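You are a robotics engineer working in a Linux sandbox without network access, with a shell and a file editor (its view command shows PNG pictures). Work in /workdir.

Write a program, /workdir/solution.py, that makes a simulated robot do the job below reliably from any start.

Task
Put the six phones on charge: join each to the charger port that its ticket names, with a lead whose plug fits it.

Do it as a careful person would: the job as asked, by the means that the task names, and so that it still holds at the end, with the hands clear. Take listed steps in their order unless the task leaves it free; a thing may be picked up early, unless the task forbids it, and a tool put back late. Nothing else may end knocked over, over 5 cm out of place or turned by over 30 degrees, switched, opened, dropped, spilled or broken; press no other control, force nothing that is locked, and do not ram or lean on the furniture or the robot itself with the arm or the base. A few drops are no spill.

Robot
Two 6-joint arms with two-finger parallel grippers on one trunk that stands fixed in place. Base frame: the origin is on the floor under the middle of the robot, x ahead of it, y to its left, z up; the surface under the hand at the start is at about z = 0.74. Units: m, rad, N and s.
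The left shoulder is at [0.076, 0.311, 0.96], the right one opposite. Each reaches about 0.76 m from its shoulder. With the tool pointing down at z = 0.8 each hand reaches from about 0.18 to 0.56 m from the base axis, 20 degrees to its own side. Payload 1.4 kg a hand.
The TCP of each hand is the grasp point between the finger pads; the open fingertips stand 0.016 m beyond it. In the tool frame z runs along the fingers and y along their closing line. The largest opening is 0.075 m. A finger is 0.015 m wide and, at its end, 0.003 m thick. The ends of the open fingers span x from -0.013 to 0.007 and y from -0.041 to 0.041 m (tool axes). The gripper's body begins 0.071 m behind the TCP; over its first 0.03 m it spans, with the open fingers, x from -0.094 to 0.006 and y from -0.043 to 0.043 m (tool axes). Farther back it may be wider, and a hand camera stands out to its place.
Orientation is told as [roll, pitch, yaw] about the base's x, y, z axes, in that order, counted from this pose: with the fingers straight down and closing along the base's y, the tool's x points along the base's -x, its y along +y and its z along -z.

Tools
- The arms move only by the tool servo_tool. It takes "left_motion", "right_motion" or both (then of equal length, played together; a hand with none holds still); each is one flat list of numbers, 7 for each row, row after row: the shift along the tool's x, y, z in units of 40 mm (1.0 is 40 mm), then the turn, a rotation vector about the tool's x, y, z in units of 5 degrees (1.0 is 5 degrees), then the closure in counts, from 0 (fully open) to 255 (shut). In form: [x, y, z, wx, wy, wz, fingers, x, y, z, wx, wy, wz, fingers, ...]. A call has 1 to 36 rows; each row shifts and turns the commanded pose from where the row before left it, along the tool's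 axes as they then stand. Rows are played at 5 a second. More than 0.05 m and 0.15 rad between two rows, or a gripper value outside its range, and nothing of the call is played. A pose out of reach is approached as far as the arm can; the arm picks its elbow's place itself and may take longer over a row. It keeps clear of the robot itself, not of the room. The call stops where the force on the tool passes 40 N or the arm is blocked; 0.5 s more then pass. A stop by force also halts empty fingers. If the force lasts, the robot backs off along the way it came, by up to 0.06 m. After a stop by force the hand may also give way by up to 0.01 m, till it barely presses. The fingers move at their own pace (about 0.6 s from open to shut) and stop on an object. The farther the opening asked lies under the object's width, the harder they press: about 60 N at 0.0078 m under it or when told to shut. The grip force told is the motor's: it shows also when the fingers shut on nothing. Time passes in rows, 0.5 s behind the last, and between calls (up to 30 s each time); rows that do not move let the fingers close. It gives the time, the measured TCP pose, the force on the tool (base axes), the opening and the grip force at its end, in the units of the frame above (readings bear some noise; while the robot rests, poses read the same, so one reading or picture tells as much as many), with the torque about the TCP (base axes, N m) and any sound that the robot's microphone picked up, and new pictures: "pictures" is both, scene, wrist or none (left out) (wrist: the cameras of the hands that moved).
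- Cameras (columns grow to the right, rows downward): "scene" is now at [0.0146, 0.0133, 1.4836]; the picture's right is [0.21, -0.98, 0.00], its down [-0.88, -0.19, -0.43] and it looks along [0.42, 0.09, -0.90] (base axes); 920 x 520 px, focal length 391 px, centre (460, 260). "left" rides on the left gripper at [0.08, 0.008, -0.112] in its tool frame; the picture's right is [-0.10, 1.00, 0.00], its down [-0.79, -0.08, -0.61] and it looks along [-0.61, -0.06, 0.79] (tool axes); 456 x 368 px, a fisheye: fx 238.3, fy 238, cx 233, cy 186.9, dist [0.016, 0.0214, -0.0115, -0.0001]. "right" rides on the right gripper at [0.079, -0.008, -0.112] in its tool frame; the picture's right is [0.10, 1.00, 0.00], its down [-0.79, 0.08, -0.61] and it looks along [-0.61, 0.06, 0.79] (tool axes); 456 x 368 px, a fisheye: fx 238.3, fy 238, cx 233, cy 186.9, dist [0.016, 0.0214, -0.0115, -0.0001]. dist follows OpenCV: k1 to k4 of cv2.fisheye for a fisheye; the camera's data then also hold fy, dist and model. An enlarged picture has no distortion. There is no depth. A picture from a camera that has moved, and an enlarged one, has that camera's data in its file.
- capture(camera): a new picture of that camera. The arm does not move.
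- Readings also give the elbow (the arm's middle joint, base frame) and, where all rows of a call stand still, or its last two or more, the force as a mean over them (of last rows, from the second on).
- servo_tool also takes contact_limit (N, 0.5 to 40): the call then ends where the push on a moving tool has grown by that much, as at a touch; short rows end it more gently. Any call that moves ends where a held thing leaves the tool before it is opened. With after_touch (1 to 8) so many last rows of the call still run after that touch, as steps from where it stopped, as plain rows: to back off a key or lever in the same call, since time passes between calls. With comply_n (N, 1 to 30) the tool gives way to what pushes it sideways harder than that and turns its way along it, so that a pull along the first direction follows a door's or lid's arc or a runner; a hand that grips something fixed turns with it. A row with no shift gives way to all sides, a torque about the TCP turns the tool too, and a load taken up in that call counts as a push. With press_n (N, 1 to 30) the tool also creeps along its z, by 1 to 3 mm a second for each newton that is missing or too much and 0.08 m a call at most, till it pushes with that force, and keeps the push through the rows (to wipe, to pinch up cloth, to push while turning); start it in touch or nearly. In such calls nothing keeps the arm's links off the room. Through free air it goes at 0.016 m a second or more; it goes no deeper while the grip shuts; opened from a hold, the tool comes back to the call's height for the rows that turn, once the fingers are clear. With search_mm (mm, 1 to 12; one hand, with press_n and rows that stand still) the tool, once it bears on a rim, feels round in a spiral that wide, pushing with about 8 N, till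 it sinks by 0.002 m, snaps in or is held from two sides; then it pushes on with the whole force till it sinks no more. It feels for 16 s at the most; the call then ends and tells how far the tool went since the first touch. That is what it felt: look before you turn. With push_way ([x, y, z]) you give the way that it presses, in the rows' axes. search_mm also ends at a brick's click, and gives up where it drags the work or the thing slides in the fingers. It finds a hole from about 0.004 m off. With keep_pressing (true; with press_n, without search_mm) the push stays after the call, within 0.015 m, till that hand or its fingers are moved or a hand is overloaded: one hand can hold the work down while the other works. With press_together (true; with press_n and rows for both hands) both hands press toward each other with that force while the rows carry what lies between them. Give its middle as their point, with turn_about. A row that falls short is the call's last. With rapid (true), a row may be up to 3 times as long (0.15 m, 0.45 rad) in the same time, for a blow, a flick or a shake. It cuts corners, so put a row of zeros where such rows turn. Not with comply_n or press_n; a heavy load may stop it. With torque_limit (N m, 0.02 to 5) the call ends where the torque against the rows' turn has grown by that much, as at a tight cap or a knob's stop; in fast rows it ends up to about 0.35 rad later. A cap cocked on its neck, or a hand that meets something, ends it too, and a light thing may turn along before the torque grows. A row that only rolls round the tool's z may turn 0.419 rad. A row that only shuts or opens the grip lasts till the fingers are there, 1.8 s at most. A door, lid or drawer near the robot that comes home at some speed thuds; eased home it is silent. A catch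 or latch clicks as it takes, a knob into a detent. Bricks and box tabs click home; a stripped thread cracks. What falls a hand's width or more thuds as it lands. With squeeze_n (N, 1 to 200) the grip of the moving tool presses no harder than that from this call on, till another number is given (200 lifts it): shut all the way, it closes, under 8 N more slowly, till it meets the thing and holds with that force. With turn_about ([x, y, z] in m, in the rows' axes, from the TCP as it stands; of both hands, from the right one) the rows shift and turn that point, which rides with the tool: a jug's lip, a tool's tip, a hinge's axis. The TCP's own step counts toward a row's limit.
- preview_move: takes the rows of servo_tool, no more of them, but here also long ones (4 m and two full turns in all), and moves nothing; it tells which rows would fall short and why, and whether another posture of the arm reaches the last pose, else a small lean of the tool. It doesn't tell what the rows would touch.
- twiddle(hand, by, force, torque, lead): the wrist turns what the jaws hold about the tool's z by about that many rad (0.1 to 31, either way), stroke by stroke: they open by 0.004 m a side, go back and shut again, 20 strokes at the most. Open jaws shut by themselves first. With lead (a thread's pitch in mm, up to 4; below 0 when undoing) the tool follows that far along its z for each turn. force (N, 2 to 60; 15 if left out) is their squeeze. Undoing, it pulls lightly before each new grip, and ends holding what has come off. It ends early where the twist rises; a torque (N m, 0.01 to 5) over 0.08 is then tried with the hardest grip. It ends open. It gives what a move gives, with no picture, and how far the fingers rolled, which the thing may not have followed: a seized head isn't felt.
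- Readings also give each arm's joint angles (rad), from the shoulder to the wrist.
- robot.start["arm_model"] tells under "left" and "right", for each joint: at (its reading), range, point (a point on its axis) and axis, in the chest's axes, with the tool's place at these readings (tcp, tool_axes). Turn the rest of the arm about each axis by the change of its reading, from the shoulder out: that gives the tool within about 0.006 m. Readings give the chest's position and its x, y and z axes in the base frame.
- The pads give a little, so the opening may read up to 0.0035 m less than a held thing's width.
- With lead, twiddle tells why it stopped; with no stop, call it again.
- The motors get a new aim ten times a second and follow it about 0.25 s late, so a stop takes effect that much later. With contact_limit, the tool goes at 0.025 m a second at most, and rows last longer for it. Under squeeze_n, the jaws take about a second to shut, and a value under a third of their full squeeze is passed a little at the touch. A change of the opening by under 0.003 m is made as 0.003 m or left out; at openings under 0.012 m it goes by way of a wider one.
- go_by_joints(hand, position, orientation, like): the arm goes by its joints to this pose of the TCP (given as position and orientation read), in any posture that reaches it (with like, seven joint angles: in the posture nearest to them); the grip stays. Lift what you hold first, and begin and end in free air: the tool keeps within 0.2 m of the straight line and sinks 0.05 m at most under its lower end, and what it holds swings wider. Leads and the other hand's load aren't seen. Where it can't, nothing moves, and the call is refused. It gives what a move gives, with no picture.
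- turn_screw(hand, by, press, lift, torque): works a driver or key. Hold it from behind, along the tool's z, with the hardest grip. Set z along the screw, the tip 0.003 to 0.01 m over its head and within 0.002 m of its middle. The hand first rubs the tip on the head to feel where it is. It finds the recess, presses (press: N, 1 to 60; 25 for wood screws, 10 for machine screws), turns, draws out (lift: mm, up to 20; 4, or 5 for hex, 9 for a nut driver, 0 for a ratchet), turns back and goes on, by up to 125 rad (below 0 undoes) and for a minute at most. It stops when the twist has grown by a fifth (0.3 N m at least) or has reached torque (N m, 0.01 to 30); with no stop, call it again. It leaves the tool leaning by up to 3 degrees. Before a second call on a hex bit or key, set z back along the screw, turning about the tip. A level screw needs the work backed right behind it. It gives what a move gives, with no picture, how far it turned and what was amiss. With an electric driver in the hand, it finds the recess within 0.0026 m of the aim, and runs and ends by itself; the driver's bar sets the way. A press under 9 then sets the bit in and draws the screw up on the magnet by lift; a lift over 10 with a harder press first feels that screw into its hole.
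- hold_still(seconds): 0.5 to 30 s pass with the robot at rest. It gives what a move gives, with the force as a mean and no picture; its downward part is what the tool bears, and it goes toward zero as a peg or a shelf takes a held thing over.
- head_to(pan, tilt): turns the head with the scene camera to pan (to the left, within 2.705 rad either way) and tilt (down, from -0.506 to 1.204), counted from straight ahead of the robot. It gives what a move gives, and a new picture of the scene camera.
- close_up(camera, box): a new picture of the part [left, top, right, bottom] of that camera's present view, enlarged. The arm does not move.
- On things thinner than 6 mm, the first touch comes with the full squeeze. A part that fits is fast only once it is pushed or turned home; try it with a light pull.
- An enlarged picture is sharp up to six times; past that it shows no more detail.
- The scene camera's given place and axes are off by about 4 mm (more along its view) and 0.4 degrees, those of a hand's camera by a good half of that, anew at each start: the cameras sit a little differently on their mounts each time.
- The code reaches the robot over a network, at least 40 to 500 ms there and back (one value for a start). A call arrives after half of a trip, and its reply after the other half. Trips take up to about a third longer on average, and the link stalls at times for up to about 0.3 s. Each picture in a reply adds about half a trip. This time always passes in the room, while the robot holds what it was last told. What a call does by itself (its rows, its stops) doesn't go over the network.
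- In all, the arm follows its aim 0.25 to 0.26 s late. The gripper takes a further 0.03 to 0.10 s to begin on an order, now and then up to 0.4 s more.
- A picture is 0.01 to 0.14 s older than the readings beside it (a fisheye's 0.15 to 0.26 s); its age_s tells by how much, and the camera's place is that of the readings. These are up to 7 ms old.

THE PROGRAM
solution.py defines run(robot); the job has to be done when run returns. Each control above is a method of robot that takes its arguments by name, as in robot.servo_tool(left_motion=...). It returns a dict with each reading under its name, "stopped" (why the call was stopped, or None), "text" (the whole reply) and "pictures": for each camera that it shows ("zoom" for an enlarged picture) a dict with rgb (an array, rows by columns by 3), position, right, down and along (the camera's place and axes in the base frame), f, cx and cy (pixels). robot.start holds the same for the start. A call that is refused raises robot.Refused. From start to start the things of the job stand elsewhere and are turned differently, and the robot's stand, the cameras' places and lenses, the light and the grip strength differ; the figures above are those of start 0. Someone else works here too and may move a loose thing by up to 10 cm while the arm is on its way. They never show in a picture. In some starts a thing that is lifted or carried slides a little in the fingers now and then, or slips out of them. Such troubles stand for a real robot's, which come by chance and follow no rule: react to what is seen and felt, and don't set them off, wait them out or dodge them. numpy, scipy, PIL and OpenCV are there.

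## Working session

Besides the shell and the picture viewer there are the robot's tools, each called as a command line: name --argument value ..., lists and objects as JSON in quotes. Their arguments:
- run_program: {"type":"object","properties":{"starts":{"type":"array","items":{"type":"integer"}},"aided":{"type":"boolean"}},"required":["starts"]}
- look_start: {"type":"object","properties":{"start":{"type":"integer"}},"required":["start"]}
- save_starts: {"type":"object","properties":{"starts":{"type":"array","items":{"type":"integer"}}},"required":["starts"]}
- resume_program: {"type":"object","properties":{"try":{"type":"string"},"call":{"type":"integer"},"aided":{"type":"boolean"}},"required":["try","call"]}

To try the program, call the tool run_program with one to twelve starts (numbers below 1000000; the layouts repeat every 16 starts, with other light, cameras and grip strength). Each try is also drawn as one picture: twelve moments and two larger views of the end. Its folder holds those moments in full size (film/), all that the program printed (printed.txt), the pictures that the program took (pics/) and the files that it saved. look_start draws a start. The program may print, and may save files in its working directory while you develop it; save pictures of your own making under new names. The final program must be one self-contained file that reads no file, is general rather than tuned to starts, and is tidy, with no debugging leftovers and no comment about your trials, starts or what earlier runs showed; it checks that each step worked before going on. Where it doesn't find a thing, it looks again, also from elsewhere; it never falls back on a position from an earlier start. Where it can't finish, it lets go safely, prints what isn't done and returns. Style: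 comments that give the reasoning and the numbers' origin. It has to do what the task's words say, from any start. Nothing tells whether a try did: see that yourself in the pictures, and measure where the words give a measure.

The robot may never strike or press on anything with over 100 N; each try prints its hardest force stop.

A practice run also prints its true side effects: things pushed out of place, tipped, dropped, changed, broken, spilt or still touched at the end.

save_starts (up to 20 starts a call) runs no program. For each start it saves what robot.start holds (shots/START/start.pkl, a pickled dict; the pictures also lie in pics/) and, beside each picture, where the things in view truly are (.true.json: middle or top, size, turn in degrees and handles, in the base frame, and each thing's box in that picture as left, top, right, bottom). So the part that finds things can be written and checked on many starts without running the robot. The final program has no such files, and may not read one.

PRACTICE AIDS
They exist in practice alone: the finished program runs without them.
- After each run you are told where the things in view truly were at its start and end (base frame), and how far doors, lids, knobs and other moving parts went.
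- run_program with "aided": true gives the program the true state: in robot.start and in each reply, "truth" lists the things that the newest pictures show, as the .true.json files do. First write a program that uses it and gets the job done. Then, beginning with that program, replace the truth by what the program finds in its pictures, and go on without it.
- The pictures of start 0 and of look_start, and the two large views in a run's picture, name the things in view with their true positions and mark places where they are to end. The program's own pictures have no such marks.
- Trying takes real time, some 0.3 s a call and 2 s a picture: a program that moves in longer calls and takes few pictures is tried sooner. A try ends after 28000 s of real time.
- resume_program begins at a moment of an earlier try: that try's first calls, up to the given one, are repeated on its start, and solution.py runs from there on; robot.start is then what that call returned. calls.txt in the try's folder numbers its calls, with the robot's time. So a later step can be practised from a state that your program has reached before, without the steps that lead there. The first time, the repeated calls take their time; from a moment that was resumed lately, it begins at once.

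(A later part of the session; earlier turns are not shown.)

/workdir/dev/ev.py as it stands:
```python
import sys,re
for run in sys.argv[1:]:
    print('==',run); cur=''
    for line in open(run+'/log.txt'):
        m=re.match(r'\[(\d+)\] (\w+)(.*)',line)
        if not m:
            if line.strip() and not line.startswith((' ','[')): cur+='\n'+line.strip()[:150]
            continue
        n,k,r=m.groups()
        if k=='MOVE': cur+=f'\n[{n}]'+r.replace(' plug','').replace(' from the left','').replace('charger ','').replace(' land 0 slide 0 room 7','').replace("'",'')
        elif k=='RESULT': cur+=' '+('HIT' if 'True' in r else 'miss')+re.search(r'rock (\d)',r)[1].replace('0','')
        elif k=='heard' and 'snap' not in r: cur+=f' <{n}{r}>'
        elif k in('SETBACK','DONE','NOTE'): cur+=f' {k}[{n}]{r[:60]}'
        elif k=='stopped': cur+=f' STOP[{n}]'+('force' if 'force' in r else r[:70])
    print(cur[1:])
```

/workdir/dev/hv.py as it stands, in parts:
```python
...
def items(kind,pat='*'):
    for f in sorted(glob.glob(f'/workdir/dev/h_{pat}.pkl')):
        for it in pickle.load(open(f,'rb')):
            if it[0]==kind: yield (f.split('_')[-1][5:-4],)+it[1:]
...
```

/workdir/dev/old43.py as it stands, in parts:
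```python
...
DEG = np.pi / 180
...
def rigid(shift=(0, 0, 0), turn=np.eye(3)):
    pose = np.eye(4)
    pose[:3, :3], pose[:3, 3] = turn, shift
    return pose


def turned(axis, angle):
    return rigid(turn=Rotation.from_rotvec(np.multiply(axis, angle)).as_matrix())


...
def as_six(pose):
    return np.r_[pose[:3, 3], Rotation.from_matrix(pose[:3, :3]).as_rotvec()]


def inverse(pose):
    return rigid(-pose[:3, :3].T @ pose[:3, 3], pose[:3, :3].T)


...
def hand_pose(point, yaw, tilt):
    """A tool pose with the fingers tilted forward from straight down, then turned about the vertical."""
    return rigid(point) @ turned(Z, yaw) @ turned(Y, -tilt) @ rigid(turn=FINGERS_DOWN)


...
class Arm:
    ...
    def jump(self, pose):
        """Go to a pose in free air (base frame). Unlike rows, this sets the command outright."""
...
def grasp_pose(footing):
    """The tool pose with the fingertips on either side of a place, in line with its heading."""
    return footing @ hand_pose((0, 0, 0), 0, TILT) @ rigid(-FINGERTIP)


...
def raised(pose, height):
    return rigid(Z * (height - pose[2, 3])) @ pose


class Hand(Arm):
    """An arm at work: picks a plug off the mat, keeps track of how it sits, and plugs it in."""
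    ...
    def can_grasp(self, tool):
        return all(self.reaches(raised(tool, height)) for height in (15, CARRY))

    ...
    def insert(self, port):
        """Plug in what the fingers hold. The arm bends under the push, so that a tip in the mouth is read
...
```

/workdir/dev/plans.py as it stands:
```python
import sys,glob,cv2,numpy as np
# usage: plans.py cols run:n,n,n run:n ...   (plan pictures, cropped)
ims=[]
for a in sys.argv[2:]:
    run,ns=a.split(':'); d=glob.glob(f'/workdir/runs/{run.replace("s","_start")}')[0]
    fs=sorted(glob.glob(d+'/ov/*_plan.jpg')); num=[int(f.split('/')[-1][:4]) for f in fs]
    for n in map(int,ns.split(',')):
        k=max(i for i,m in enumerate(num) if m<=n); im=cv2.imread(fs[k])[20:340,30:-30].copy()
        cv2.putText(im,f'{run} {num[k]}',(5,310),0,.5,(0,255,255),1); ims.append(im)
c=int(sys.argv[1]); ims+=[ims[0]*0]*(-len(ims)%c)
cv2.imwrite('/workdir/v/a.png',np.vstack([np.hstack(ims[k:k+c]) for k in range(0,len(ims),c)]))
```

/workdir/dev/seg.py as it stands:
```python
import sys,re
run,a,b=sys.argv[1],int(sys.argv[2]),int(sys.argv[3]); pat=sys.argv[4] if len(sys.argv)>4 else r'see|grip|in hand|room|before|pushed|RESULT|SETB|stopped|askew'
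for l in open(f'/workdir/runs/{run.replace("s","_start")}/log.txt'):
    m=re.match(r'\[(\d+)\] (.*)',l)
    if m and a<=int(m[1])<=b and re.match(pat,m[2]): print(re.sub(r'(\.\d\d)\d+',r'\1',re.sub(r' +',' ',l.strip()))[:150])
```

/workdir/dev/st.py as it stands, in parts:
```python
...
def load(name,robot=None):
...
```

```bash
cd /workdir; grep -h "left the tool" runs/04*/log.txt runs/03[3-9]*/log.txt | cut -c1-250 | sort | uniq -c | sort -rn | head; grep -c "tow grip" runs/04[23]*/log.txt | tr '\n' ' '
```

```text
      2 [11] stopped: stopped in row 2 (left hand): the held thing left the tool; the commanded pose is now the measured one
      1 [947] stopped: stopped in row 2 (right hand): the held thing left the tool; the commanded pose is now the measured one
      1 [733] stopped: stopped in row 2 (right hand): the held thing left the tool; the commanded pose is now the measured one
      1 [673] stopped: stopped in row 1 (left hand): the held thing left the tool; the commanded pose is now the measured one
      1 [54] stopped: stopped in row 2 (left hand): the held thing left the tool; the commanded pose is now the measured one
      1 [488] stopped: stopped in row 4 (left hand): the held thing left the tool; the commanded pose is now the measured one
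      1 [484] stopped: stopped in row 2 (left hand): the held thing left the tool; the commanded pose is now the measured one
      1 [438] stopped: stopped in row 2 (right hand): the held thing left the tool; the commanded pose is now the measured one
      1 [424] stopped: stopped in row 1 (right hand): the held thing left the tool; the commanded pose is now the measured one
      1 [352] stopped: stopped in row 2 (left hand): the held thing left the tool; the commanded pose is now the measured one
runs/042_start64/log.txt:0 runs/042_start65/log.txt:1 runs/042_start66/log.txt:0 runs/042_start67/log.txt:4 runs/042_start68/log.txt:2 runs/042_start69/log.txt:3 runs/042_start70/log.txt:1 runs/042_start71/log.txt:3 runs/042_start72/log.txt:0 runs/042_start73/log.txt:1 runs/042_start76/log.txt:0 runs/042_start78/log.txt:0 runs/043_start74/log.txt:0 runs/043_start75/log.txt:0 runs/043_start77/log.txt:0 runs/043_start79/log.txt:1 runs/043_start81/log.txt:1 runs/043_start83/log.txt:4 runs/043_start84/log.txt:3 runs/043_start85/log.txt:2 runs/043_start87/log.txt:16 runs/043_start89/log.txt:0 runs/043_start92/log.txt:1 runs/043_start94/log.txt:0 
```

```bash
cd /workdir; python3 dev/ev.py runs/043_start87 | cut -c1-250 | head -50
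```

```text
== runs/043_start87
[47] black pin [-110.  273.] 27 phone 2 [l] q1.47   HIT
[81] teal wide [-58. 165.] 23 port 2 [l] q1.50   HIT
[117] teal small [-39. 128.] 23 phone 1 [l] q1.50   HIT
[157] yellow wide [ -87. -225.] -22 port 5 [r] q1.50   HIT
[192] yellow small [-100. -268.] -28 phone 5 [r] q1.50   HIT
[231] brown pin [ -65. -137.] -37 phone 6 [l, r] q1.29 land 18 slide 0 room 7   SETBACK[243] the fingers closed on something else than the brown pin plu
[251] brown pin [ -60. -133.] -29 phone 6 [l, r] q1.26 land 15 slide 0 room 7   NOTE[251] tow right [-121. -104.] [-43. -68.] 0 STOP[258]: stopped in row 2 (right hand): the held thing left the tool; the com NOTE[258] tow grip 3.1 11.1 SETBACK[259] t
[266] brown pin [ -57. -129.] -26 phone 6 [r] q1.34 land 18 slide 0 room 7   HIT
[302] white small [-121.   12.] -77 phone 4 [l, r] q1.45 land 21 slide 0 room 0  HOLD0/28 NOTE[302] tow left [-139.   86.] [-75.  29.] 11 NOTE[309] tow grip 3.1 8.0
[318] white small [-185.   31.] -80 phone 4 [l, r] q1.41 land 21 slide 0 room -0  HOLD0/28 NOTE[318] tow left [-195.  110.] [-76.  24.] 6 NOTE[325] tow grip 3.5 8.5
[334] white small [-267.   47.] -98 phone 4 [l] q1.35 land 21 slide 0 room 3   NOTE[334] tow left [-259.  102.] [-80.  -2.] 12 STOP[341]: stopped in row 2 (left hand): the held thing left the tool; the comm NOTE[341] tow grip 3.1 7.7
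[350] white small [-337.   80.] 93 phone 4 [r] q0.65 land 9 slide 4 room 7   SETBACK[352] the arm was held back
[359] white wide [-331.   52.] -86 port 1 [l] q1.24 land -39 slide 60 room 7   SETBACK[361] the arm was held back
[368] white wide [-331.   51.] -86 port 1 [l] q1.16 land -39 slide 60 room 7   NOTE[368] tow left [-328.  105.] [-79.  14.] 13 NOTE[375] tow grip 2.0 0.0 SETBACK[376] the fingers did not close on one cord
[383] white wide [-331.   51.] -87 port 1 [l] q1.18 land -39 slide 60 room 7   SETBACK[385] the arm was held back NOTE[401] again left (array([-331.,   51.]), -86, 0.95) (array([-332.
[401] white wide [-332.   49.] -87 port 1 [l] q1.11 land 21 slide 0 room 7   NOTE[401] tow left [-322.  117.] [-76.  24.] 7 NOTE[408] tow grip 2.7 6.6 SETBACK[410] the arm was held back
[417] brown wide [ -24. -103.] 86 port 3 [r] q1.49 land 0 slide 16 room -19  HOLD5/-12 NOTE[417] tow right [ -32. -164.] [-59. -54.] 10 STOP[424]: stopped in row 1 (right hand): the held thing left the tool; the com NOTE[424] tow grip 2.7 5.2
[433] brown wide [-65. -84.] 91 port 3 [r] q1.15 land 0 slide 33 room -2   NOTE[433] tow right [ -62. -149.] [  2. -80.] 1 NOTE[440] tow grip 2.7 5.8
[449] brown wide [ -64. -138.] 101 port 3 [r] q0.90 land -27 slide 19 room 7   HIT
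[486] pink wide [-62. 131.] -55 port 6 [l] q1.45 land -12 slide 9 room 7   SETBACK[505] the pink wide plug sits badly in the fingers
[516] black wide [-130.  313.] 15 port 4 [l] q1.47   HIT
[552] pink small [-64.  97.] -32 phone 3 [l] q1.50   HIT
[593] pink wide [-126.  -69.] -66 port 6 [l] q1.49   HIT NOTE[638] again right (array([-202.,  113.]), 31, 0.28) (array([-22., NOTE[647] again left (array([-202.,  113.]), 31, 0.28) (array([-22., 
[647] white small [-22. 364.] 41 phone 4 [l] q0.52 land 0 slide 0 room -23  HOLD5/-12 SETBACK[647] neither the white small plug nor its cord can be reached NOTE[663] again right (array([-200.,  114.]), 31, 0.32) (array([-19., NOTE[672] again left (ar
[672] white small [-241.   92.] -7 phone 4 [l, r] q0.41 land -42 slide 46 room 2   SETBACK[674] the arm was held back NOTE[690] again left (array([-197.,  113.]), 11, 0.04) (array([-196., NOTE[699] again right (array([-197.,  113.]), 11, 0.04) (array
[699] white wide [-197.  113.] 11 port 1 [l, r] q0.04 land -3 slide 26 room 7   SETBACK[708] the white wide plug is not where it was seen NOTE[724] again left (array([-260.,   85.]), -177, 0.19) (array([-236 NOTE[733] again right (array([-260.,   85.
[733] white wide [-236.   87.] 16 port 1 [l, r] q0.44 land 0 slide 8 room 7   SETBACK[735] the arm was held back NOTE[751] again right NOTE[760] again left (array([-200.,  114.]), 31, 0.18) (array([ -17.,
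[760] white small [ -17. -360.] -59 phone 4 [r] q0.49 land 0 slide 0 room -28  HOLD5/12 SETBACK[760] neither the white small plug nor its cord can be reached NOTE[776] again right (array([-257.,   91.]), -164, 0.31) (array([-20 NOTE[785] again left (
[785] white small [-10. 114.] -100 phone 4 [l] q0.39 land 0 slide 0 room -27  HOLD5/12 SETBACK[785] neither the white small plug nor its cord can be reached NOTE[801] again right (array([-257.,   91.]), -164, 0.31) (array([-21 NOTE[810] again left (a
[810] white small [-21. 365.] 47 phone 4 [l] q0.57 land 0 slide 0 room -23  HOLD5/-12 SETBACK[810] neither the white small plug nor its cord can be reached NOTE[826] again right NOTE[835] again left (array([-257.,   91.]), -164, 0.32) (array([-11.
[835] white small [-11. 114.] -100 phone 4 [l] q0.34 land 0 slide 0 room -27  HOLD5/12 SETBACK[835] neither the white small plug nor its cord can be reached NOTE[851] again right (array([-259.,   90.]), -165, 0.33) (array([-20 NOTE[860] again left (a
[860] white small [ -18. -362.] -46 phone 4 [r] q0.39 land 0 slide 0 room -26  HOLD5/12 NOTE[860] tow right [ -54. -293.] [-78.  17.] -14 NOTE[867] tow grip 1.6 0.6 SETBACK[868] the fingers did not close on one cord NOTE[884] again right (array([-258
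[893] white small [-258.   90.] -165 phone 4 [l] q0.31 land 0 slide 6 room 7  HOLD0/28 NOTE[893] tow left [-216.  101.] [-9. 80.] -1 NOTE[900] tow grip 3.1 9.6
[909] white wide [-340.   64.] -114 port 1 [l] q1.22 land 0 slide 9 room 7   SETBACK[911] the arm was held back
[918] white wide [-340.   64.] -114 port 1 [l] q1.10 land 0 slide 9 room 7   NOTE[918] tow left [-328.   91.] [ 4. 45.] 7 NOTE[925] tow grip 2.0 0.0 SETBACK[926] the fingers did not close on one cord
[933] white wide [-340.   64.] -114 port 1 [l] q1.10 land 0 slide 9 room 7   SETBACK[935] the arm was held back NOTE[951] again left (array([-340.,   64.]), -114, 0.99) (array([-343
[951] white wide [-343.   60.] -113 port 1 [l] q1.04   NOTE[951] tow left [-328.   91.] [-36.  72.] 5 NOTE[958] tow grip 2.3 0.1 SETBACK[959] the fingers did not close on one cord NOTE[975] again left (array([-340.,   64.]), -114, 0.98) (array([-343
[975] white wide [-343.   60.] -114 port 1 [l] q1.01   NOTE[975] tow left [-309.  116.] [-63.  49.] 4 NOTE[982] tow grip 2.0 0.2 SETBACK[983] the fingers did not close on one cord
[990] white wide [-342.   61.] -115 port 1 [l] q1.02   SETBACK[992] the arm was held back NOTE[1008] again left (array([-342.,   61.]), -115, 0.91) (array([-344 NOTE[1017] again right (array([-342.,   61.]), -115, 0.91) (array([-34
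[1017] white wide [-342.   61.] -115 port 1 [l] q0.91   NOTE[1017] tow left [-321.  102.] [-56.  58.] 4 NOTE[1024] tow grip 3.1 5.8 SETBACK[1026] the arm was held back NOTE[1042] again right (array([-347.,   71.]), -116, 0.42) (array([-19 NOTE[1051] 
[1051] white small [-347.   71.] -116 phone 4 [l] q0.42   NOTE[1051] tow left [-322.  116.] [-67.  44.] 2 NOTE[1058] tow grip 2.0 0.0 SETBACK[1059] the fingers did not close on one cord NOTE[1075] again right (array([-347.,   71.]), -116, 0.45) (arra
[1084] white small [-347.   71.] -116 phone 4 [l] q0.45   NOTE[1084] tow left [-306.  128.] [-72.  36.] -3 SETBACK[1086] the arm was held back NOTE[1102] again right (array([-234.,  145.]), -171, 0.32) (array([-18 NOTE[1111] again left (array([-234.,
[1111] white small [ -19. -362.] -39 phone 4 [r] q0.44 land 0 slide 0 room -24  HOLD5/12 SETBACK[1111] neither the white small plug nor its cord can be reached NOTE[1127] again right (array([-194.,  145.]), -8, 0.4) (array([-235., NOTE[1136] again le
[1136] white small [-340.   83.] -124 phone 4 [l] q0.56   NOTE[1136] tow left [-330.  105.] [-1. 45.] -3 NOTE[1143] tow grip 1.6 0.0 SETBACK[1144] the fingers did not close on one cord NOTE[1160] again left (array([-349.,   72.]), -116, 0.4) (array([
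[1169] white wide [-260.  145.] -176 port 1 [l, r] q0.68 land 3 slide 0 room 7 REVERSED  SETBACK[1171] the arm was held back NOTE[1187] again right (array([-178.,  141.]), -17, 0.53) (array([-24. NOTE[1196] again left (array([-178.,  141.]), -17, 0.5
[1196] white small [-178.  141.] -17 phone 4 [l, r] q0.53 land -24 slide 5 room 7  HOLD0/14 SETBACK[1202] the white small plug is not where it was seen NOTE[1218] again left (array([-350.,   70.]), -116, 0.42) (array([-262 NOTE[1227] again right (arr
[1227] white wide [-262.  144.] -177 port 1 [l, r] q0.55 land 6 slide 0 room 7 REVERSED  SETBACK[1229] the arm was held back NOTE[1245] again left (array([-349.,   72.]), -116, 0.4) (array([-175. NOTE[1254] again right (array([-349.,   72.]), -116, 0
[1254] white wide [-220.  151.] -174 port 1 [l, r] q0.60 REVERSED  SETBACK[1258] the white wide plug is not where it was seen NOTE[1274] again right (array([-178.,  141.]), -17, 0.43) (array([-22. NOTE[1283] again left (array([-178.,  141.]), -17, 0.
[1283] white small [-178.  141.] -17 phone 4 [l, r] q0.43 land -21 slide 5 room 7  HOLD0/14 SETBACK[1289] the white small plug is not where it was seen NOTE[1305] again left (array([-350.,   70.]), -116, 0.43) (array([-259 NOTE[1314] again right (arr
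```

```bash
cd /workdir; python3 dev/plans.py 3 043s87:302,318,334,350,417,647
```

```text
(no output)
```

View /workdir/v/a.png

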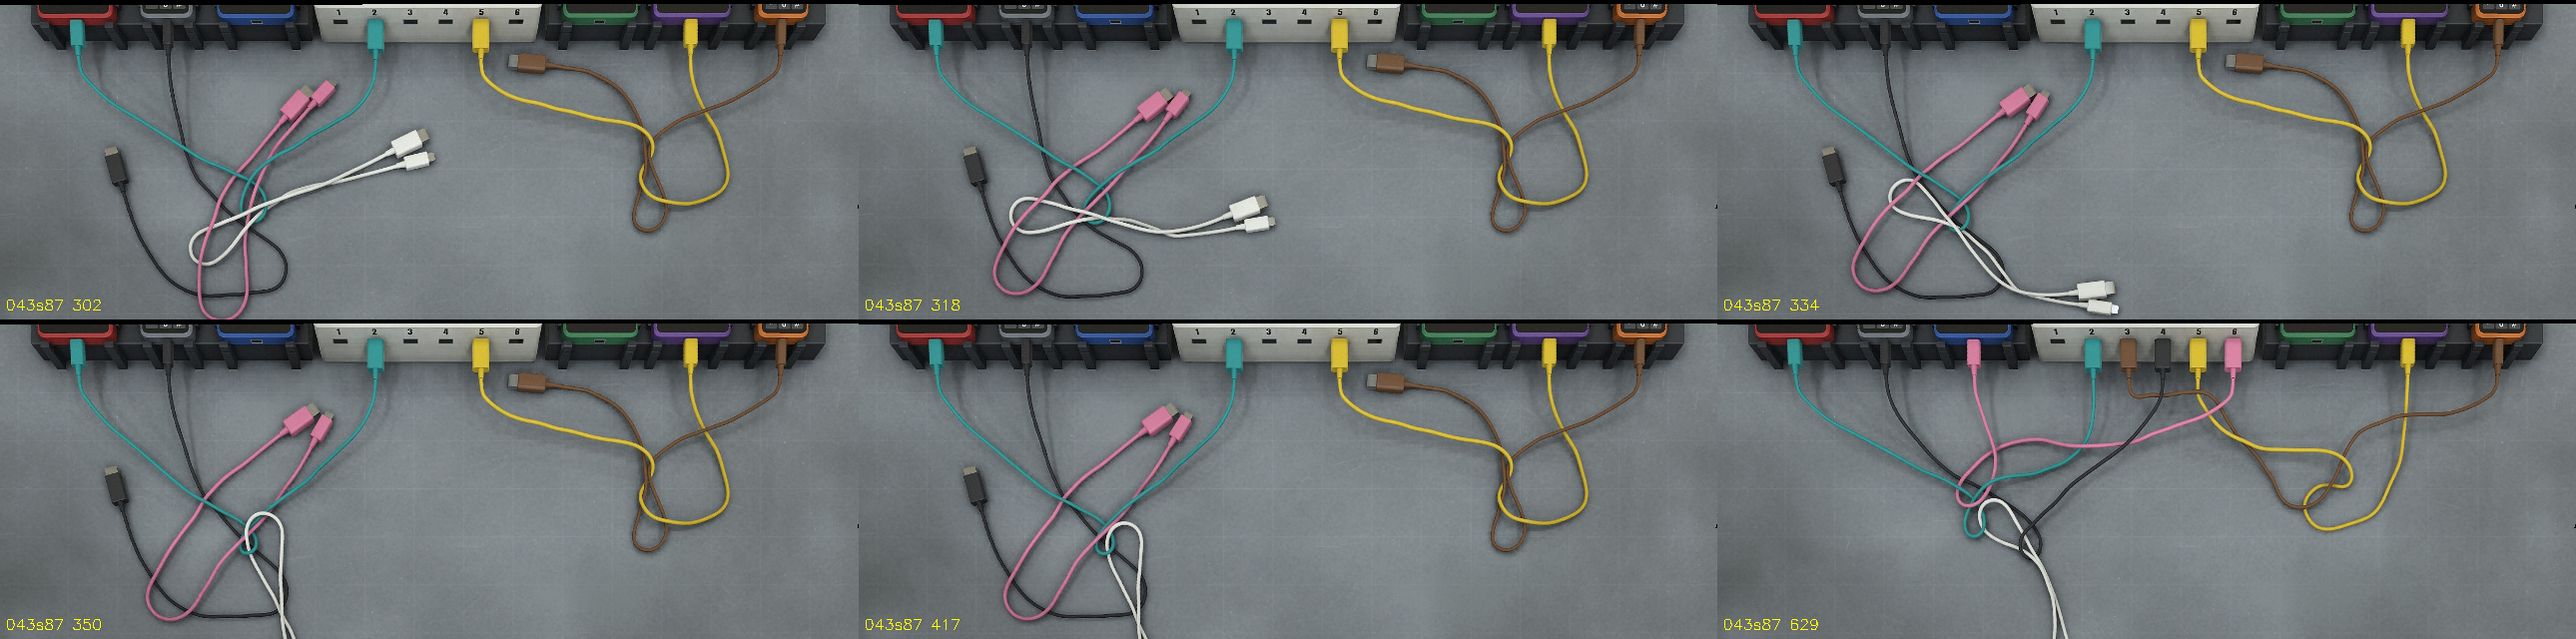

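```bash
cd /workdir; cat dev/wrapper.py | head -40; cat > /tmp/exp_trunk.py <<'EOF'
import sys, pickle
sys.path.insert(0,'/workdir/dev')
import numpy as np
import builtins
builtins.DBG=lambda *a,**k:None
builtins.SHOW=lambda *a,**k:None
from old43 import *
def run(robot):
    arm=Hand(robot,'left')
    arm.jump(hand_pose((330,200,900),0,0))
    out=[]
    first=True
    for x,y,yaw in product((180,220,260,300),(-120,-40,40,120,200),(-120,-80,-40,0,40,80)):
        goal=grasp_pose(rigid((x,y,740))@turned(Z,yaw*DEG))
        if not arm.can_grasp(goal): continue
        rows=[]; cur=arm.command
        for g in (raised(goal,850),goal):
            six=as_six(inverse(cur)@g); rows+= [*(six[:3]/40),*(six[3:]/(5*DEG)),0]; cur=g
        try:
            r=robot.preview_move(left_motion=[float(v) for v in rows])
            out.append((x,y,yaw,r['text']))
            if first: print({k:v for k,v in r.items() if k!='pictures'}); first=False
        except robot.Refused as e:
            out.append((x,y,yaw,'REFUSED '+str(e)))
    pickle.dump(out,open('trunk.pkl','wb'))
    print(len(out))
EOF
cp /tmp/exp_trunk.py solution.py; head -c 600 dev/old43.py | tail -c 100; grep -n "^def DBG\|^DBG\|import dbg\|from dbg" dev/old43.py
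```

```text
import sys,time; sys.path.insert(0,'/workdir/dev')
import sol
from rec import Rec
import dbg
def run(robot):
    robot=Rec(robot); dbg.install(robot,log=open('log.txt','w')); t0=time.time()
    sol.run(robot)
    print('T %.0f'%(time.time()-t0))
Poses are 4 x 4 matrices. The station frame
has its origin on the mat under the middle of the charge1885:DBG = print
```

run_program --starts '[0]'

```text
start 0: the program ran to its end; ended at 1 s after 1 calls; force stops 0; side effects: none; picture: runs/044_start0/film.png
truly, at the start (base frame, m): white lead middle [0.346, -0.005, 0.742]; white wide plug middle [0.488, -0.022, 0.744], turned -105.0 degrees; white small plug middle [0.478, -0.062, 0.744], turned -105.0 degrees; black lead middle [0.37, 0.342, 0.742]; black wide plug middle [0.514, 0.342, 0.744], turned -98.0 degrees; black pin plug middle [0.511, 0.3, 0.744], turned -98.0 degrees; yellow lead middle [0.37, -0.192, 0.742]; yellow wide plug middle [0.514, -0.171, 0.744], turned -112.0 degrees; yellow small plug middle [0.499, -0.21, 0.744], turned -112.0 degrees; teal lead middle [0.333, 0.289, 0.743]; teal wide plug middle [0.468, 0.248, 0.744], turned -110.0 degrees; teal small plug middle [0.455, 0.208, 0.744], turned -117.0 degrees; pink lead middle [0.301, 0.136, 0.742]; pink wide plug middle [0.433, 0.081, 0.744], turned -121.0 degrees; pink small plug middle [0.412, 0.044, 0.744], turned -121.0 degrees; brown lead middle [0.275, -0.083, 0.742]
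truly, at the end (base frame, m): white lead middle [0.346, -0.005, 0.742]; white wide plug middle [0.488, -0.022, 0.744], turned -105.0 degrees; white small plug middle [0.478, -0.062, 0.744], turned -105.0 degrees; black lead middle [0.37, 0.342, 0.742]; black wide plug middle [0.514, 0.342, 0.744], turned -98.0 degrees; black pin plug middle [0.511, 0.3, 0.744], turned -98.0 degrees; yellow lead middle [0.37, -0.192, 0.742]; yellow wide plug middle [0.514, -0.171, 0.744], turned -112.0 degrees; yellow small plug middle [0.499, -0.21, 0.744], turned -112.0 degrees; teal lead middle [0.333, 0.289, 0.743]; teal wide plug middle [0.468, 0.248, 0.744], turned -110.0 degrees; teal small plug middle [0.455, 0.208, 0.744], turned -117.0 degrees; pink lead middle [0.301, 0.136, 0.742]; pink wide plug middle [0.433, 0.081, 0.744], turned -121.0 degrees; pink small plug middle [0.412, 0.044, 0.744], turned -121.0 degrees; brown lead middle [0.275, -0.083, 0.742]
0
```

```bash
cd /workdir; cat runs/044_start0/printed.txt | cut -c1-1500; python3 - <<'EOF'
import pickle,re,collections
d=pickle.load(open('/workdir/runs/044_start0/trunk.pkl','rb'))
c=collections.Counter(re.sub(r'[-\d.]+','#',t)[:300] for *_,t in d)
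for k,v in c.most_common(8): print(v,k)
EOF
```

```text
0
```

```bash
cd /workdir; sed -i 's/if not arm.can_grasp(goal): continue/if not all(arm.reaches(raised(goal,h)) for h in (755,810)): continue/' /tmp/exp_trunk.py; cp /tmp/exp_trunk.py solution.py
```

```text
(no output)
```

run_program --starts '[0]'

```text
start 0: the program ran to its end; ended at 11 s after 89 calls; force stops 0; side effects: none; picture: runs/045_start0/film.png
truly, at the start (base frame, m): white lead middle [0.346, -0.005, 0.742]; white wide plug middle [0.488, -0.022, 0.744], turned -105.0 degrees; white small plug middle [0.478, -0.062, 0.744], turned -105.0 degrees; black lead middle [0.37, 0.342, 0.742]; black wide plug middle [0.514, 0.342, 0.744], turned -98.0 degrees; black pin plug middle [0.511, 0.3, 0.744], turned -98.0 degrees; yellow lead middle [0.37, -0.192, 0.742]; yellow wide plug middle [0.514, -0.171, 0.744], turned -112.0 degrees; yellow small plug middle [0.499, -0.21, 0.744], turned -112.0 degrees; teal lead middle [0.333, 0.289, 0.743]; teal wide plug middle [0.468, 0.248, 0.744], turned -110.0 degrees; teal small plug middle [0.455, 0.208, 0.744], turned -117.0 degrees; pink lead middle [0.301, 0.136, 0.742]; pink wide plug middle [0.433, 0.081, 0.744], turned -121.0 degrees; pink small plug middle [0.412, 0.044, 0.744], turned -121.0 degrees; brown lead middle [0.275, -0.083, 0.742]
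truly, at the end (base frame, m): white lead middle [0.346, -0.005, 0.742]; white wide plug middle [0.488, -0.022, 0.744], turned -105.0 degrees; white small plug middle [0.478, -0.062, 0.744], turned -105.0 degrees; black lead middle [0.37, 0.342, 0.742]; black wide plug middle [0.514, 0.342, 0.744], turned -98.0 degrees; black pin plug middle [0.511, 0.3, 0.744], turned -98.0 degrees; yellow lead middle [0.37, -0.192, 0.742]; yellow wide plug middle [0.514, -0.171, 0.744], turned -112.0 degrees; yellow small plug middle [0.499, -0.21, 0.744], turned -112.0 degrees; teal lead middle [0.333, 0.289, 0.743]; teal wide plug middle [0.468, 0.248, 0.744], turned -110.0 degrees; teal small plug middle [0.455, 0.208, 0.744], turned -117.0 degrees; pink lead middle [0.301, 0.136, 0.742]; pink wide plug middle [0.433, 0.081, 0.744], turned -121.0 degrees; pink small plug middle [0.412, 0.044, 0.744], turned -121.0 degrees; brown lead middle [0.275, -0.083, 0.742]
{'stopped': None, 'text': 'left hand would fall short: row 1, 2 (row 1: the arm would meet the other arm; short by 0.143 m and 0.873 rad; no clear posture reaches the last pose from here)', 'left hand would fall short': 'row 1, 2 (row 1: the arm would meet the other arm; short by 0.143 m and 0.873 rad; no clear posture reaches the last pose from here)'}
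88
```

```bash
cd /workdir; cat runs/045_start0/printed.txt | cut -c1-1500; python3 - <<'EOF'
import pickle,re,collections
d=pickle.load(open('/workdir/runs/045_start0/trunk.pkl','rb'))
c=collections.Counter(re.sub(r'[-\d.]+','#',t)[:300] for *_,t in d)
for k,v in c.most_common(8): print(v,k)
EOF
```

```text
{'stopped': None, 'text': 'left hand would fall short: row 1, 2 (row 1: the arm would meet the other arm; short by 0.143 m and 0.873 rad; no clear posture reaches the last pose from here)', 'left hand would fall short': 'row 1, 2 (row 1: the arm would meet the other arm; short by 0.143 m and 0.873 rad; no clear posture reaches the last pose from here)'}
88
30 left hand would fall short: row # (row #: the arm would meet the robot's body; short by # m and # rad; no clear posture reaches the last pose from here; it does with the tool turned by [#, #, #] rad about the base axes)
17 left hand would fall short: row #, # (row #: the arm would meet the other arm; short by # m and # rad; no clear posture reaches the last pose from here; it does with the tool turned by [#, #, #] rad about the base axes)
17 every row is in reach
13 left hand would fall short: row #, # (row #: the arm would meet the robot's body; short by # m and # rad; no clear posture reaches the last pose from here)
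5 left hand would fall short: row #, # (row #: the arm would meet the other arm; short by # m and # rad; no clear posture reaches the last pose from here)
5 left hand would fall short: row #, # (row #: the arm would meet the other arm; short by # m and # rad; another posture of the arm reaches the last pose)
1 left hand would fall short: row # (row #: the arm would meet the robot's body; short by # m and # rad; no clear posture reaches the last pose from here)
```

```bash
cd /workdir; sed -i "s/    arm.jump(hand_pose((330,200,900),0,0))/    Hand(robot,'right').park(); arm.jump(hand_pose((400,150,850),0,0))/; s/product((180,220,260,300),(-120,-40,40,120,200),(-120,-80,-40,0,40,80))/product((200,230,260,290,320,350),(-120,-40,40,120,200,280),(-120,-90,-60,-30,0,30,60,90))/" /tmp/exp_trunk.py; cp /tmp/exp_trunk.py solution.py
```

```text
(no output)
```

run_program --starts '[0]'

```text
start 0: the program ran to its end; ended at 26 s after 213 calls; force stops 0; side effects: none; picture: runs/046_start0/film.png
truly, at the start (base frame, m): white lead middle [0.346, -0.005, 0.742]; white wide plug middle [0.488, -0.022, 0.744], turned -105.0 degrees; white small plug middle [0.478, -0.062, 0.744], turned -105.0 degrees; black lead middle [0.37, 0.342, 0.742]; black wide plug middle [0.514, 0.342, 0.744], turned -98.0 degrees; black pin plug middle [0.511, 0.3, 0.744], turned -98.0 degrees; yellow lead middle [0.37, -0.192, 0.742]; yellow wide plug middle [0.514, -0.171, 0.744], turned -112.0 degrees; yellow small plug middle [0.499, -0.21, 0.744], turned -112.0 degrees; teal lead middle [0.333, 0.289, 0.743]; teal wide plug middle [0.468, 0.248, 0.744], turned -110.0 degrees; teal small plug middle [0.455, 0.208, 0.744], turned -117.0 degrees; pink lead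 middle [0.301, 0.136, 0.742]; pink wide plug middle [0.433, 0.081, 0.744], turned -121.0 degrees; pink small plug middle [0.412, 0.044, 0.744], turned -121.0 degrees; brown lead middle [0.275, -0.083, 0.742]
truly, at the end (base frame, m): white lead middle [0.346, -0.005, 0.742]; white wide plug middle [0.488, -0.022, 0.744], turned -105.0 degrees; white small plug middle [0.478, -0.062, 0.744], turned -105.0 degrees; black lead middle [0.37, 0.342, 0.742]; black wide plug middle [0.514, 0.342, 0.744], turned -98.0 degrees; black pin plug middle [0.511, 0.3, 0.744], turned -98.0 degrees; yellow lead middle [0.37, -0.192, 0.742]; yellow wide plug middle [0.514, -0.171, 0.744], turned -112.0 degrees; yellow small plug middle [0.499, -0.21, 0.744], turned -112.0 degrees; teal lead middle [0.333, 0.289, 0.743]; teal wide plug middle [0.468, 0.248, 0.744], turned -110.0 degrees; teal small plug middle [0.455, 0.208, 0.744], turned -117.0 degrees; pink lead middle [0.301, 0.136, 0.742]; pink wide plug middle [0.433, 0.081, 0.744], turned -121.0 degrees; pink small plug middle [0.412, 0.044, 0.744], turned -121.0 degrees; brown lead middle [0.275, -0.083, 0.742]
{'stopped': None, 'text': "left hand would fall short: row 1, 2 (row 1: the arm would meet the robot's body; short by 0.014 m and 0.087 rad; no clear posture reaches the last pose from here; it does with the tool turned by [-0.157, 0.471, -0.192] rad about the base axes)", 'left hand would fall short': "row 1, 2 (row 1: the arm would meet the robot's body; short by 0.014 m and 0.087 rad; no clear posture reaches the last pose from here; it does with the tool turned by [-0.157, 0.471, -0.192] rad about the base axes)"}
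211
```

```bash
cd /workdir; python3 - <<'EOF'
import pickle,re,collections,sys
import numpy as np
sys.path.insert(0,'dev')
from old43 import *
d=pickle.load(open('/workdir/runs/046_start0/trunk.pkl','rb'))
T={(x,y,a):t for x,y,a,t in d}
def code(t):
    if t is None: return '.'
    if 'every row' in t: return 'o'
    if "robot's body" in t: return 'B'
    if 'other arm' in t: return 'A'
    return '?'
for x in (350,320,290,260,230,200):
    print(x,'  '.join(''.join(code(T.get((x,y,a))) for a in (-120,-90,-60,-30,0,30,60,90)) for y in (-120,-40,40,120,200,280)))
for t in set(re.sub(r'[-\d.]+','#',t)[:200] for *_,t in d if code(t)=='?'): print(t)
EOF
```

```text
350 oooooo..  oooooo..  oooooo..  ooooooo.  .oooooo.  .ooooooo
320 oooooo..  oooooo..  oooooo..  ooooooo.  ooooooo.  .ooooooo
290 oooBBB..  oooBBB..  oooBBB..  oooBBBo.  oooBBBo.  .ooBBBoo
260 oooBBB..  oooBBB..  oooBBB..  oooBBB..  oooBBBo.  .oo..Bo.
230 BoBBBB..  BoBBBB..  BoBBBB..  BoBBBB..  Bo...BB.  .oB...B.
200 BBBBBB..  BBBBBB..  BBBBBB..  BBBBBB..  BB...B..  .B....B.
```

```bash
cd /workdir; cat > /tmp/t14.py <<'EOF'
import re,glob,numpy as np
rows=[]
num=r'-?\d+\.?\d*(?:e-?\d+)?'
for f in sorted(glob.glob('runs/04[23]_*/log.txt')+glob.glob('runs/03[56]_*/log.txt')):
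    last=None;pushes=[]
    for l in open(f):
        if ' scrub ' in l:
            last=[float(v) for v in re.findall(num,l.split('[')[2])][:3];pushes=[]
        elif ' pushed ' in l and last:
            pushes.append([float(v) for v in re.findall(num,l.split('[')[2])][:3])
        elif ' RESULT ' in l and last:
            rows.append((f[5:16],l.split()[0],l.split()[3],'True' in l,last,pushes));last=None
ok=[r for r in rows if r[3]]
print(len(rows),len(ok))
a=np.array([r[4] for r in ok]);print('scrub end ok',np.percentile(a,[0,1,50,99,100],axis=0).round(1))
a=np.array([p for r in ok for p in r[5]]);print('push ok',np.percentile(a,[0,1,50,99,100],axis=0).round(1))
for r in rows:
    if not r[3] and (max(abs(r[4][1]),abs(r[4][2]))>4.5 or any(max(abs(p[1]),abs(p[2]))>6 for p in r[5])): print(r)
EOF
python3 /tmp/t14.py | cut -c1-220; python3 dev/ev.py runs/043_start84 | cut -c1-260 | head -24
```

```text
577 550
scrub end ok [[-0.6 -4.3 -0.8]
 [ 1.4 -3.4 -0.1]
 [ 4.7  1.3  1.3]
 [10.6  3.6  5.5]
 [11.7  4.1  6.5]]
push ok [[ 3.7 -2.5 -1.7]
 [ 5.7 -2.1 -1.1]
 [10.   0.   0.4]
 [17.1  2.1  3.4]
 [18.7  2.5  4.4]]
('035_start35', '[219]', 'small', False, [0.41, -4.58, 0.85], [[-0.81, -3.96, -1.03]])
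('035_start39', '[807]', 'pin', False, [12.06, 7.5, 5.56], [[12.54, 3.16, 0.49], [14.63, 5.64, 2.85], [14.99, 5.36, 4.77], [14.46, 4.04, 0.36]])
('035_start39', '[855]', 'pin', False, [-0.99, -3.38, 4.9], [[-2.17, 0.95, -4.31]])
('035_start42', '[286]', 'wide', False, [0.76, -4.83, 3.58], [[1.1, -2.04, 1.1]])
('036_start53', '[252]', 'small', False, [1.58, 4.28, 5.18], [[1.92, 0.96, 2.28]])
('043_start75', '[135]', 'small', False, [2.6, -3.73, 5.39], [[1.22, -0.31, 0.28]])
('043_start84', '[273]', 'pin', False, [0.14, 2.75, 2.68], [[0.04, -0.68, -8.88]])
('043_start84', '[289]', 'pin', False, [-0.87, 3.57, -1.35], [[-1.29, 1.85, -7.42]])
('043_start84', '[309]', 'pin', False, [-0.6, 2.83, 0.6], [[-0.98, 0.05, -10.26]])
('043_start84', '[331]', 'pin', False, [31.21, 5.27, 34.97], [[57.08, -1.54, 38.48], [45.68, 2.31, 28.91], [47.32, -4.61, 28.62], [24.11, 5.3, 13.76]])
== runs/043_start84
[47] pink wide [-111.   46.] 4 port 6 [l, r] q1.49   HIT
[82] teal small [-43. 153.] 24 phone 1 [l] q1.50   HIT
[121] teal wide [-48. 195.] -36 port 2 [l] q1.49   HIT
[159] pink small [-72.   4.] 44 phone 3 [l, r] q1.50   HIT
[199] black wide [-66. 272.] -3 port 4 [l] q1.45   HIT
[239] black pin [-19. 226.] 62 phone 2 [l] q1.31  HOLD5/-12 miss STOP[288]: stopped in row 7 (left hand): the arm was blocked; the commanded pos miss STOP[308]: stopped in row 7 (left hand): the arm was blocked; the commanded pos miss miss7 SETBACK[333] the bl
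[344] black pin [-118.  149.] 107 phone 2 [l] q1.07 land -6 slide 23 room 6  HOLD0/-28 SETBACK[356] the fingers closed on something else than the black pin plu NOTE[373] again left (array([-83., 290.]), 5, 0.91) (array([-46., 223 NOTE[382] again right (array([
[382] black pin [-131.  152.] 110 phone 2 [l] q0.92 land 18 slide 0 room 4 REVERSED  NOTE[382] tow left [-117.  123.] [-17. -42.] -6 NOTE[389] tow grip 3.0 7.1 NOTE[407] again left (array([-140.,  141.]), 100, 0.96) (array([-47., NOTE[416] again right (array([
[416] black pin [ -45. -223.] 151 phone 2 [r] q0.98 land -39 slide 40 room 4 REVERSED  SETBACK[422] the black pin plug is not where it was seen
[429] black pin [-140.  141.] 100 phone 2 [l, r] q1.05 land -9 slide 22 room 7  HOLD0/-28 SETBACK[438] the black pin plug is not where it was seen NOTE[454] again left (array([-140.,  141.]), 101, 0.88) (array([-45., NOTE[463] again right (array([-140.,  141.]
[463] black pin [-45. 220.] 179 phone 2 [l] q0.96 REVERSED  SETBACK[467] the black pin plug is not where it was seen
[474] white wide [-94. -67.] 1 port 1 [l, r] q1.36 land -18 slide 31 room 7   HIT
[511] brown wide [ -30. -189.] -9 port 3 [r] q1.49   HIT
[548] white small [ -93. -108.] -10 phone 4 [l, r] q1.47   HIT
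[589] yellow wide [ -92. -304.] 5 port 5 [r] q1.48   HIT
[630] brown pin [ -34. -229.] -24 phone 6 [r] q1.48   HIT
[664] yellow small [ -83. -340.] -40 phone 5 [r] q1.50 land -33 slide 0 room 7   HIT NOTE[714] again left (array([-140.,  141.]), 101, 0.92) (array([-77.,
[714] black pin [-77. 281.] 10 phone 2 [l] q1.02 land 0 slide 14 room 3   SETBACK[718] the black pin plug is not where it was seen NOTE[734] again left (array([-140.,  141.]), 100, 0.89) (array([-78., NOTE[743] again right (array([-140.,  141.]), 100, 0.89) (a
[743] black pin [-78. 280.] 10 phone 2 [l] q0.96 land 0 slide 13 room 3   NOTE[743] tow left [-116.  287.] [-43.  14.] 18 NOTE[750] tow grip 1.5 0.5 SETBACK[751] the fingers did not close on one cord NOTE[767] again left (array([-139.,  135.]), 97, 0.83) (arra
[767] black pin [-63. 279.] -16 phone 2 [l] q1.03 land 12 slide 0 room 7   SETBACK[773] the black pin plug is not where it was seen NOTE[789] again left (array([-139.,  136.]), 97, 0.77) (array([-63.,  NOTE[798] again right (array([-139.,  136.]), 97, 0.77) (a
[798] black pin [-84. 281.] 150 phone 2 [l] q1.12 land -24 slide 48 room 7 REVERSED  SETBACK[810] the fingers closed on something else than the black pin plu NOTE[827] again left (array([-141.,  139.]), 98, 0.78) (array([-38., 
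[827] black pin [-38. 268.] -16 phone 2 [l] q1.28 land 3 slide 0 room 7   SETBACK[833] the black pin plug is not where it was seen NOTE[849] again left (array([-141.,  139.]), 99, 0.72) (array([-37., 
[849] black pin [-37. 268.] -16 phone 2 [l] q1.16 land 3 slide 0 room 7   SETBACK[853] the black pin plug is not where it was seen NOTE[869] again left (array([-141.,  139.]), 98, 0.66) (array([-38., 
```

```bash
cd /workdir; python3 dev/seg.py 043s84 239 345 'in hand|room|RESULT|before|see |grip|down|pushed' | cut -c1-170 | head -40; python3 dev/plans.py 3 043s84:239,344,382,714,767,849
```

```text
[243] see black pin plug share 0.79 [-2.51 0.19 -0.15 0.93 -0.11 -0.05] first 0.79
[245] see black pin plug share 0.52 [-0.69 -0.5 -1.11 0.27 0.66 -0.06] first 0.52
[248] down [ 0.54 -0.83 1.33 0.1 -0.03 -0.25] z -1.36
[249] grip 6.8
[250] in hand share 0.48 [ 0.9 0.05 3.09 0.29 -9.37 -0.57] first 0.40
[252] in hand share 0.49 [-2.62 0.06 -7.56 0.01 25.26 -0.24] first 0.33
[256] in hand share 0.79 [ 1.13 1.16 -2.52 14.75 5.87 1.61] first 0.63
[256] room 19.37 tilt 37.50 roll 0.39
[260] before [-7.32 1.34 -4.57]
[273] pushed 21.0 0 [ 0.04 -0.68 -8.88]
[273] RESULT black pin plug rock 0 [ 0.04 -0.68 -8.88] False
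[277] in hand share 0.70 [-0.39 0.75 -4.41 13.12 11.74 -0.5 ] first 0.66
[277] room 18.06 tilt 43.61 roll 0.26
[281] before [-7.11 2.73 -4.24]
[289] pushed 21.0 0 [-1.29 1.85 -7.42]
[289] RESULT black pin plug rock 0 [-1.29 1.85 -7.42] False
[293] in hand share 0.72 [-0.35 0.76 -4.43 12.56 11.78 -0.44] first 0.67
[293] room 18.07 tilt 43.63 roll 0.27
[297] before [-6.74 0.98 -3.97]
[309] pushed 21.0 0 [ -0.98 0.05 -10.26]
[309] RESULT black pin plug rock 0 [ -0.98 0.05 -10.26] False
[313] in hand share 0.59 [-2.75 1.34 -3.47 23.56 5.94 1.72] first 0.38
[313] room 15.38 tilt 37.30 roll 0.41
[317] before [-7.07 2.28 -3.61]
[328] pushed 21.0 0 [57.08 -1.54 38.48]
[329] pushed 22.0 3 [45.68 2.31 28.91]
[330] pushed 23.0 5 [47.32 -4.61 28.62]
[331] pushed 24.0 7 [24.11 5.3 13.76]
[331] RESULT black pin plug rock 7 [24.11 5.3 13.76] False
[332] pushed -3 3 [-11.79 -6.43 -1.26]
```

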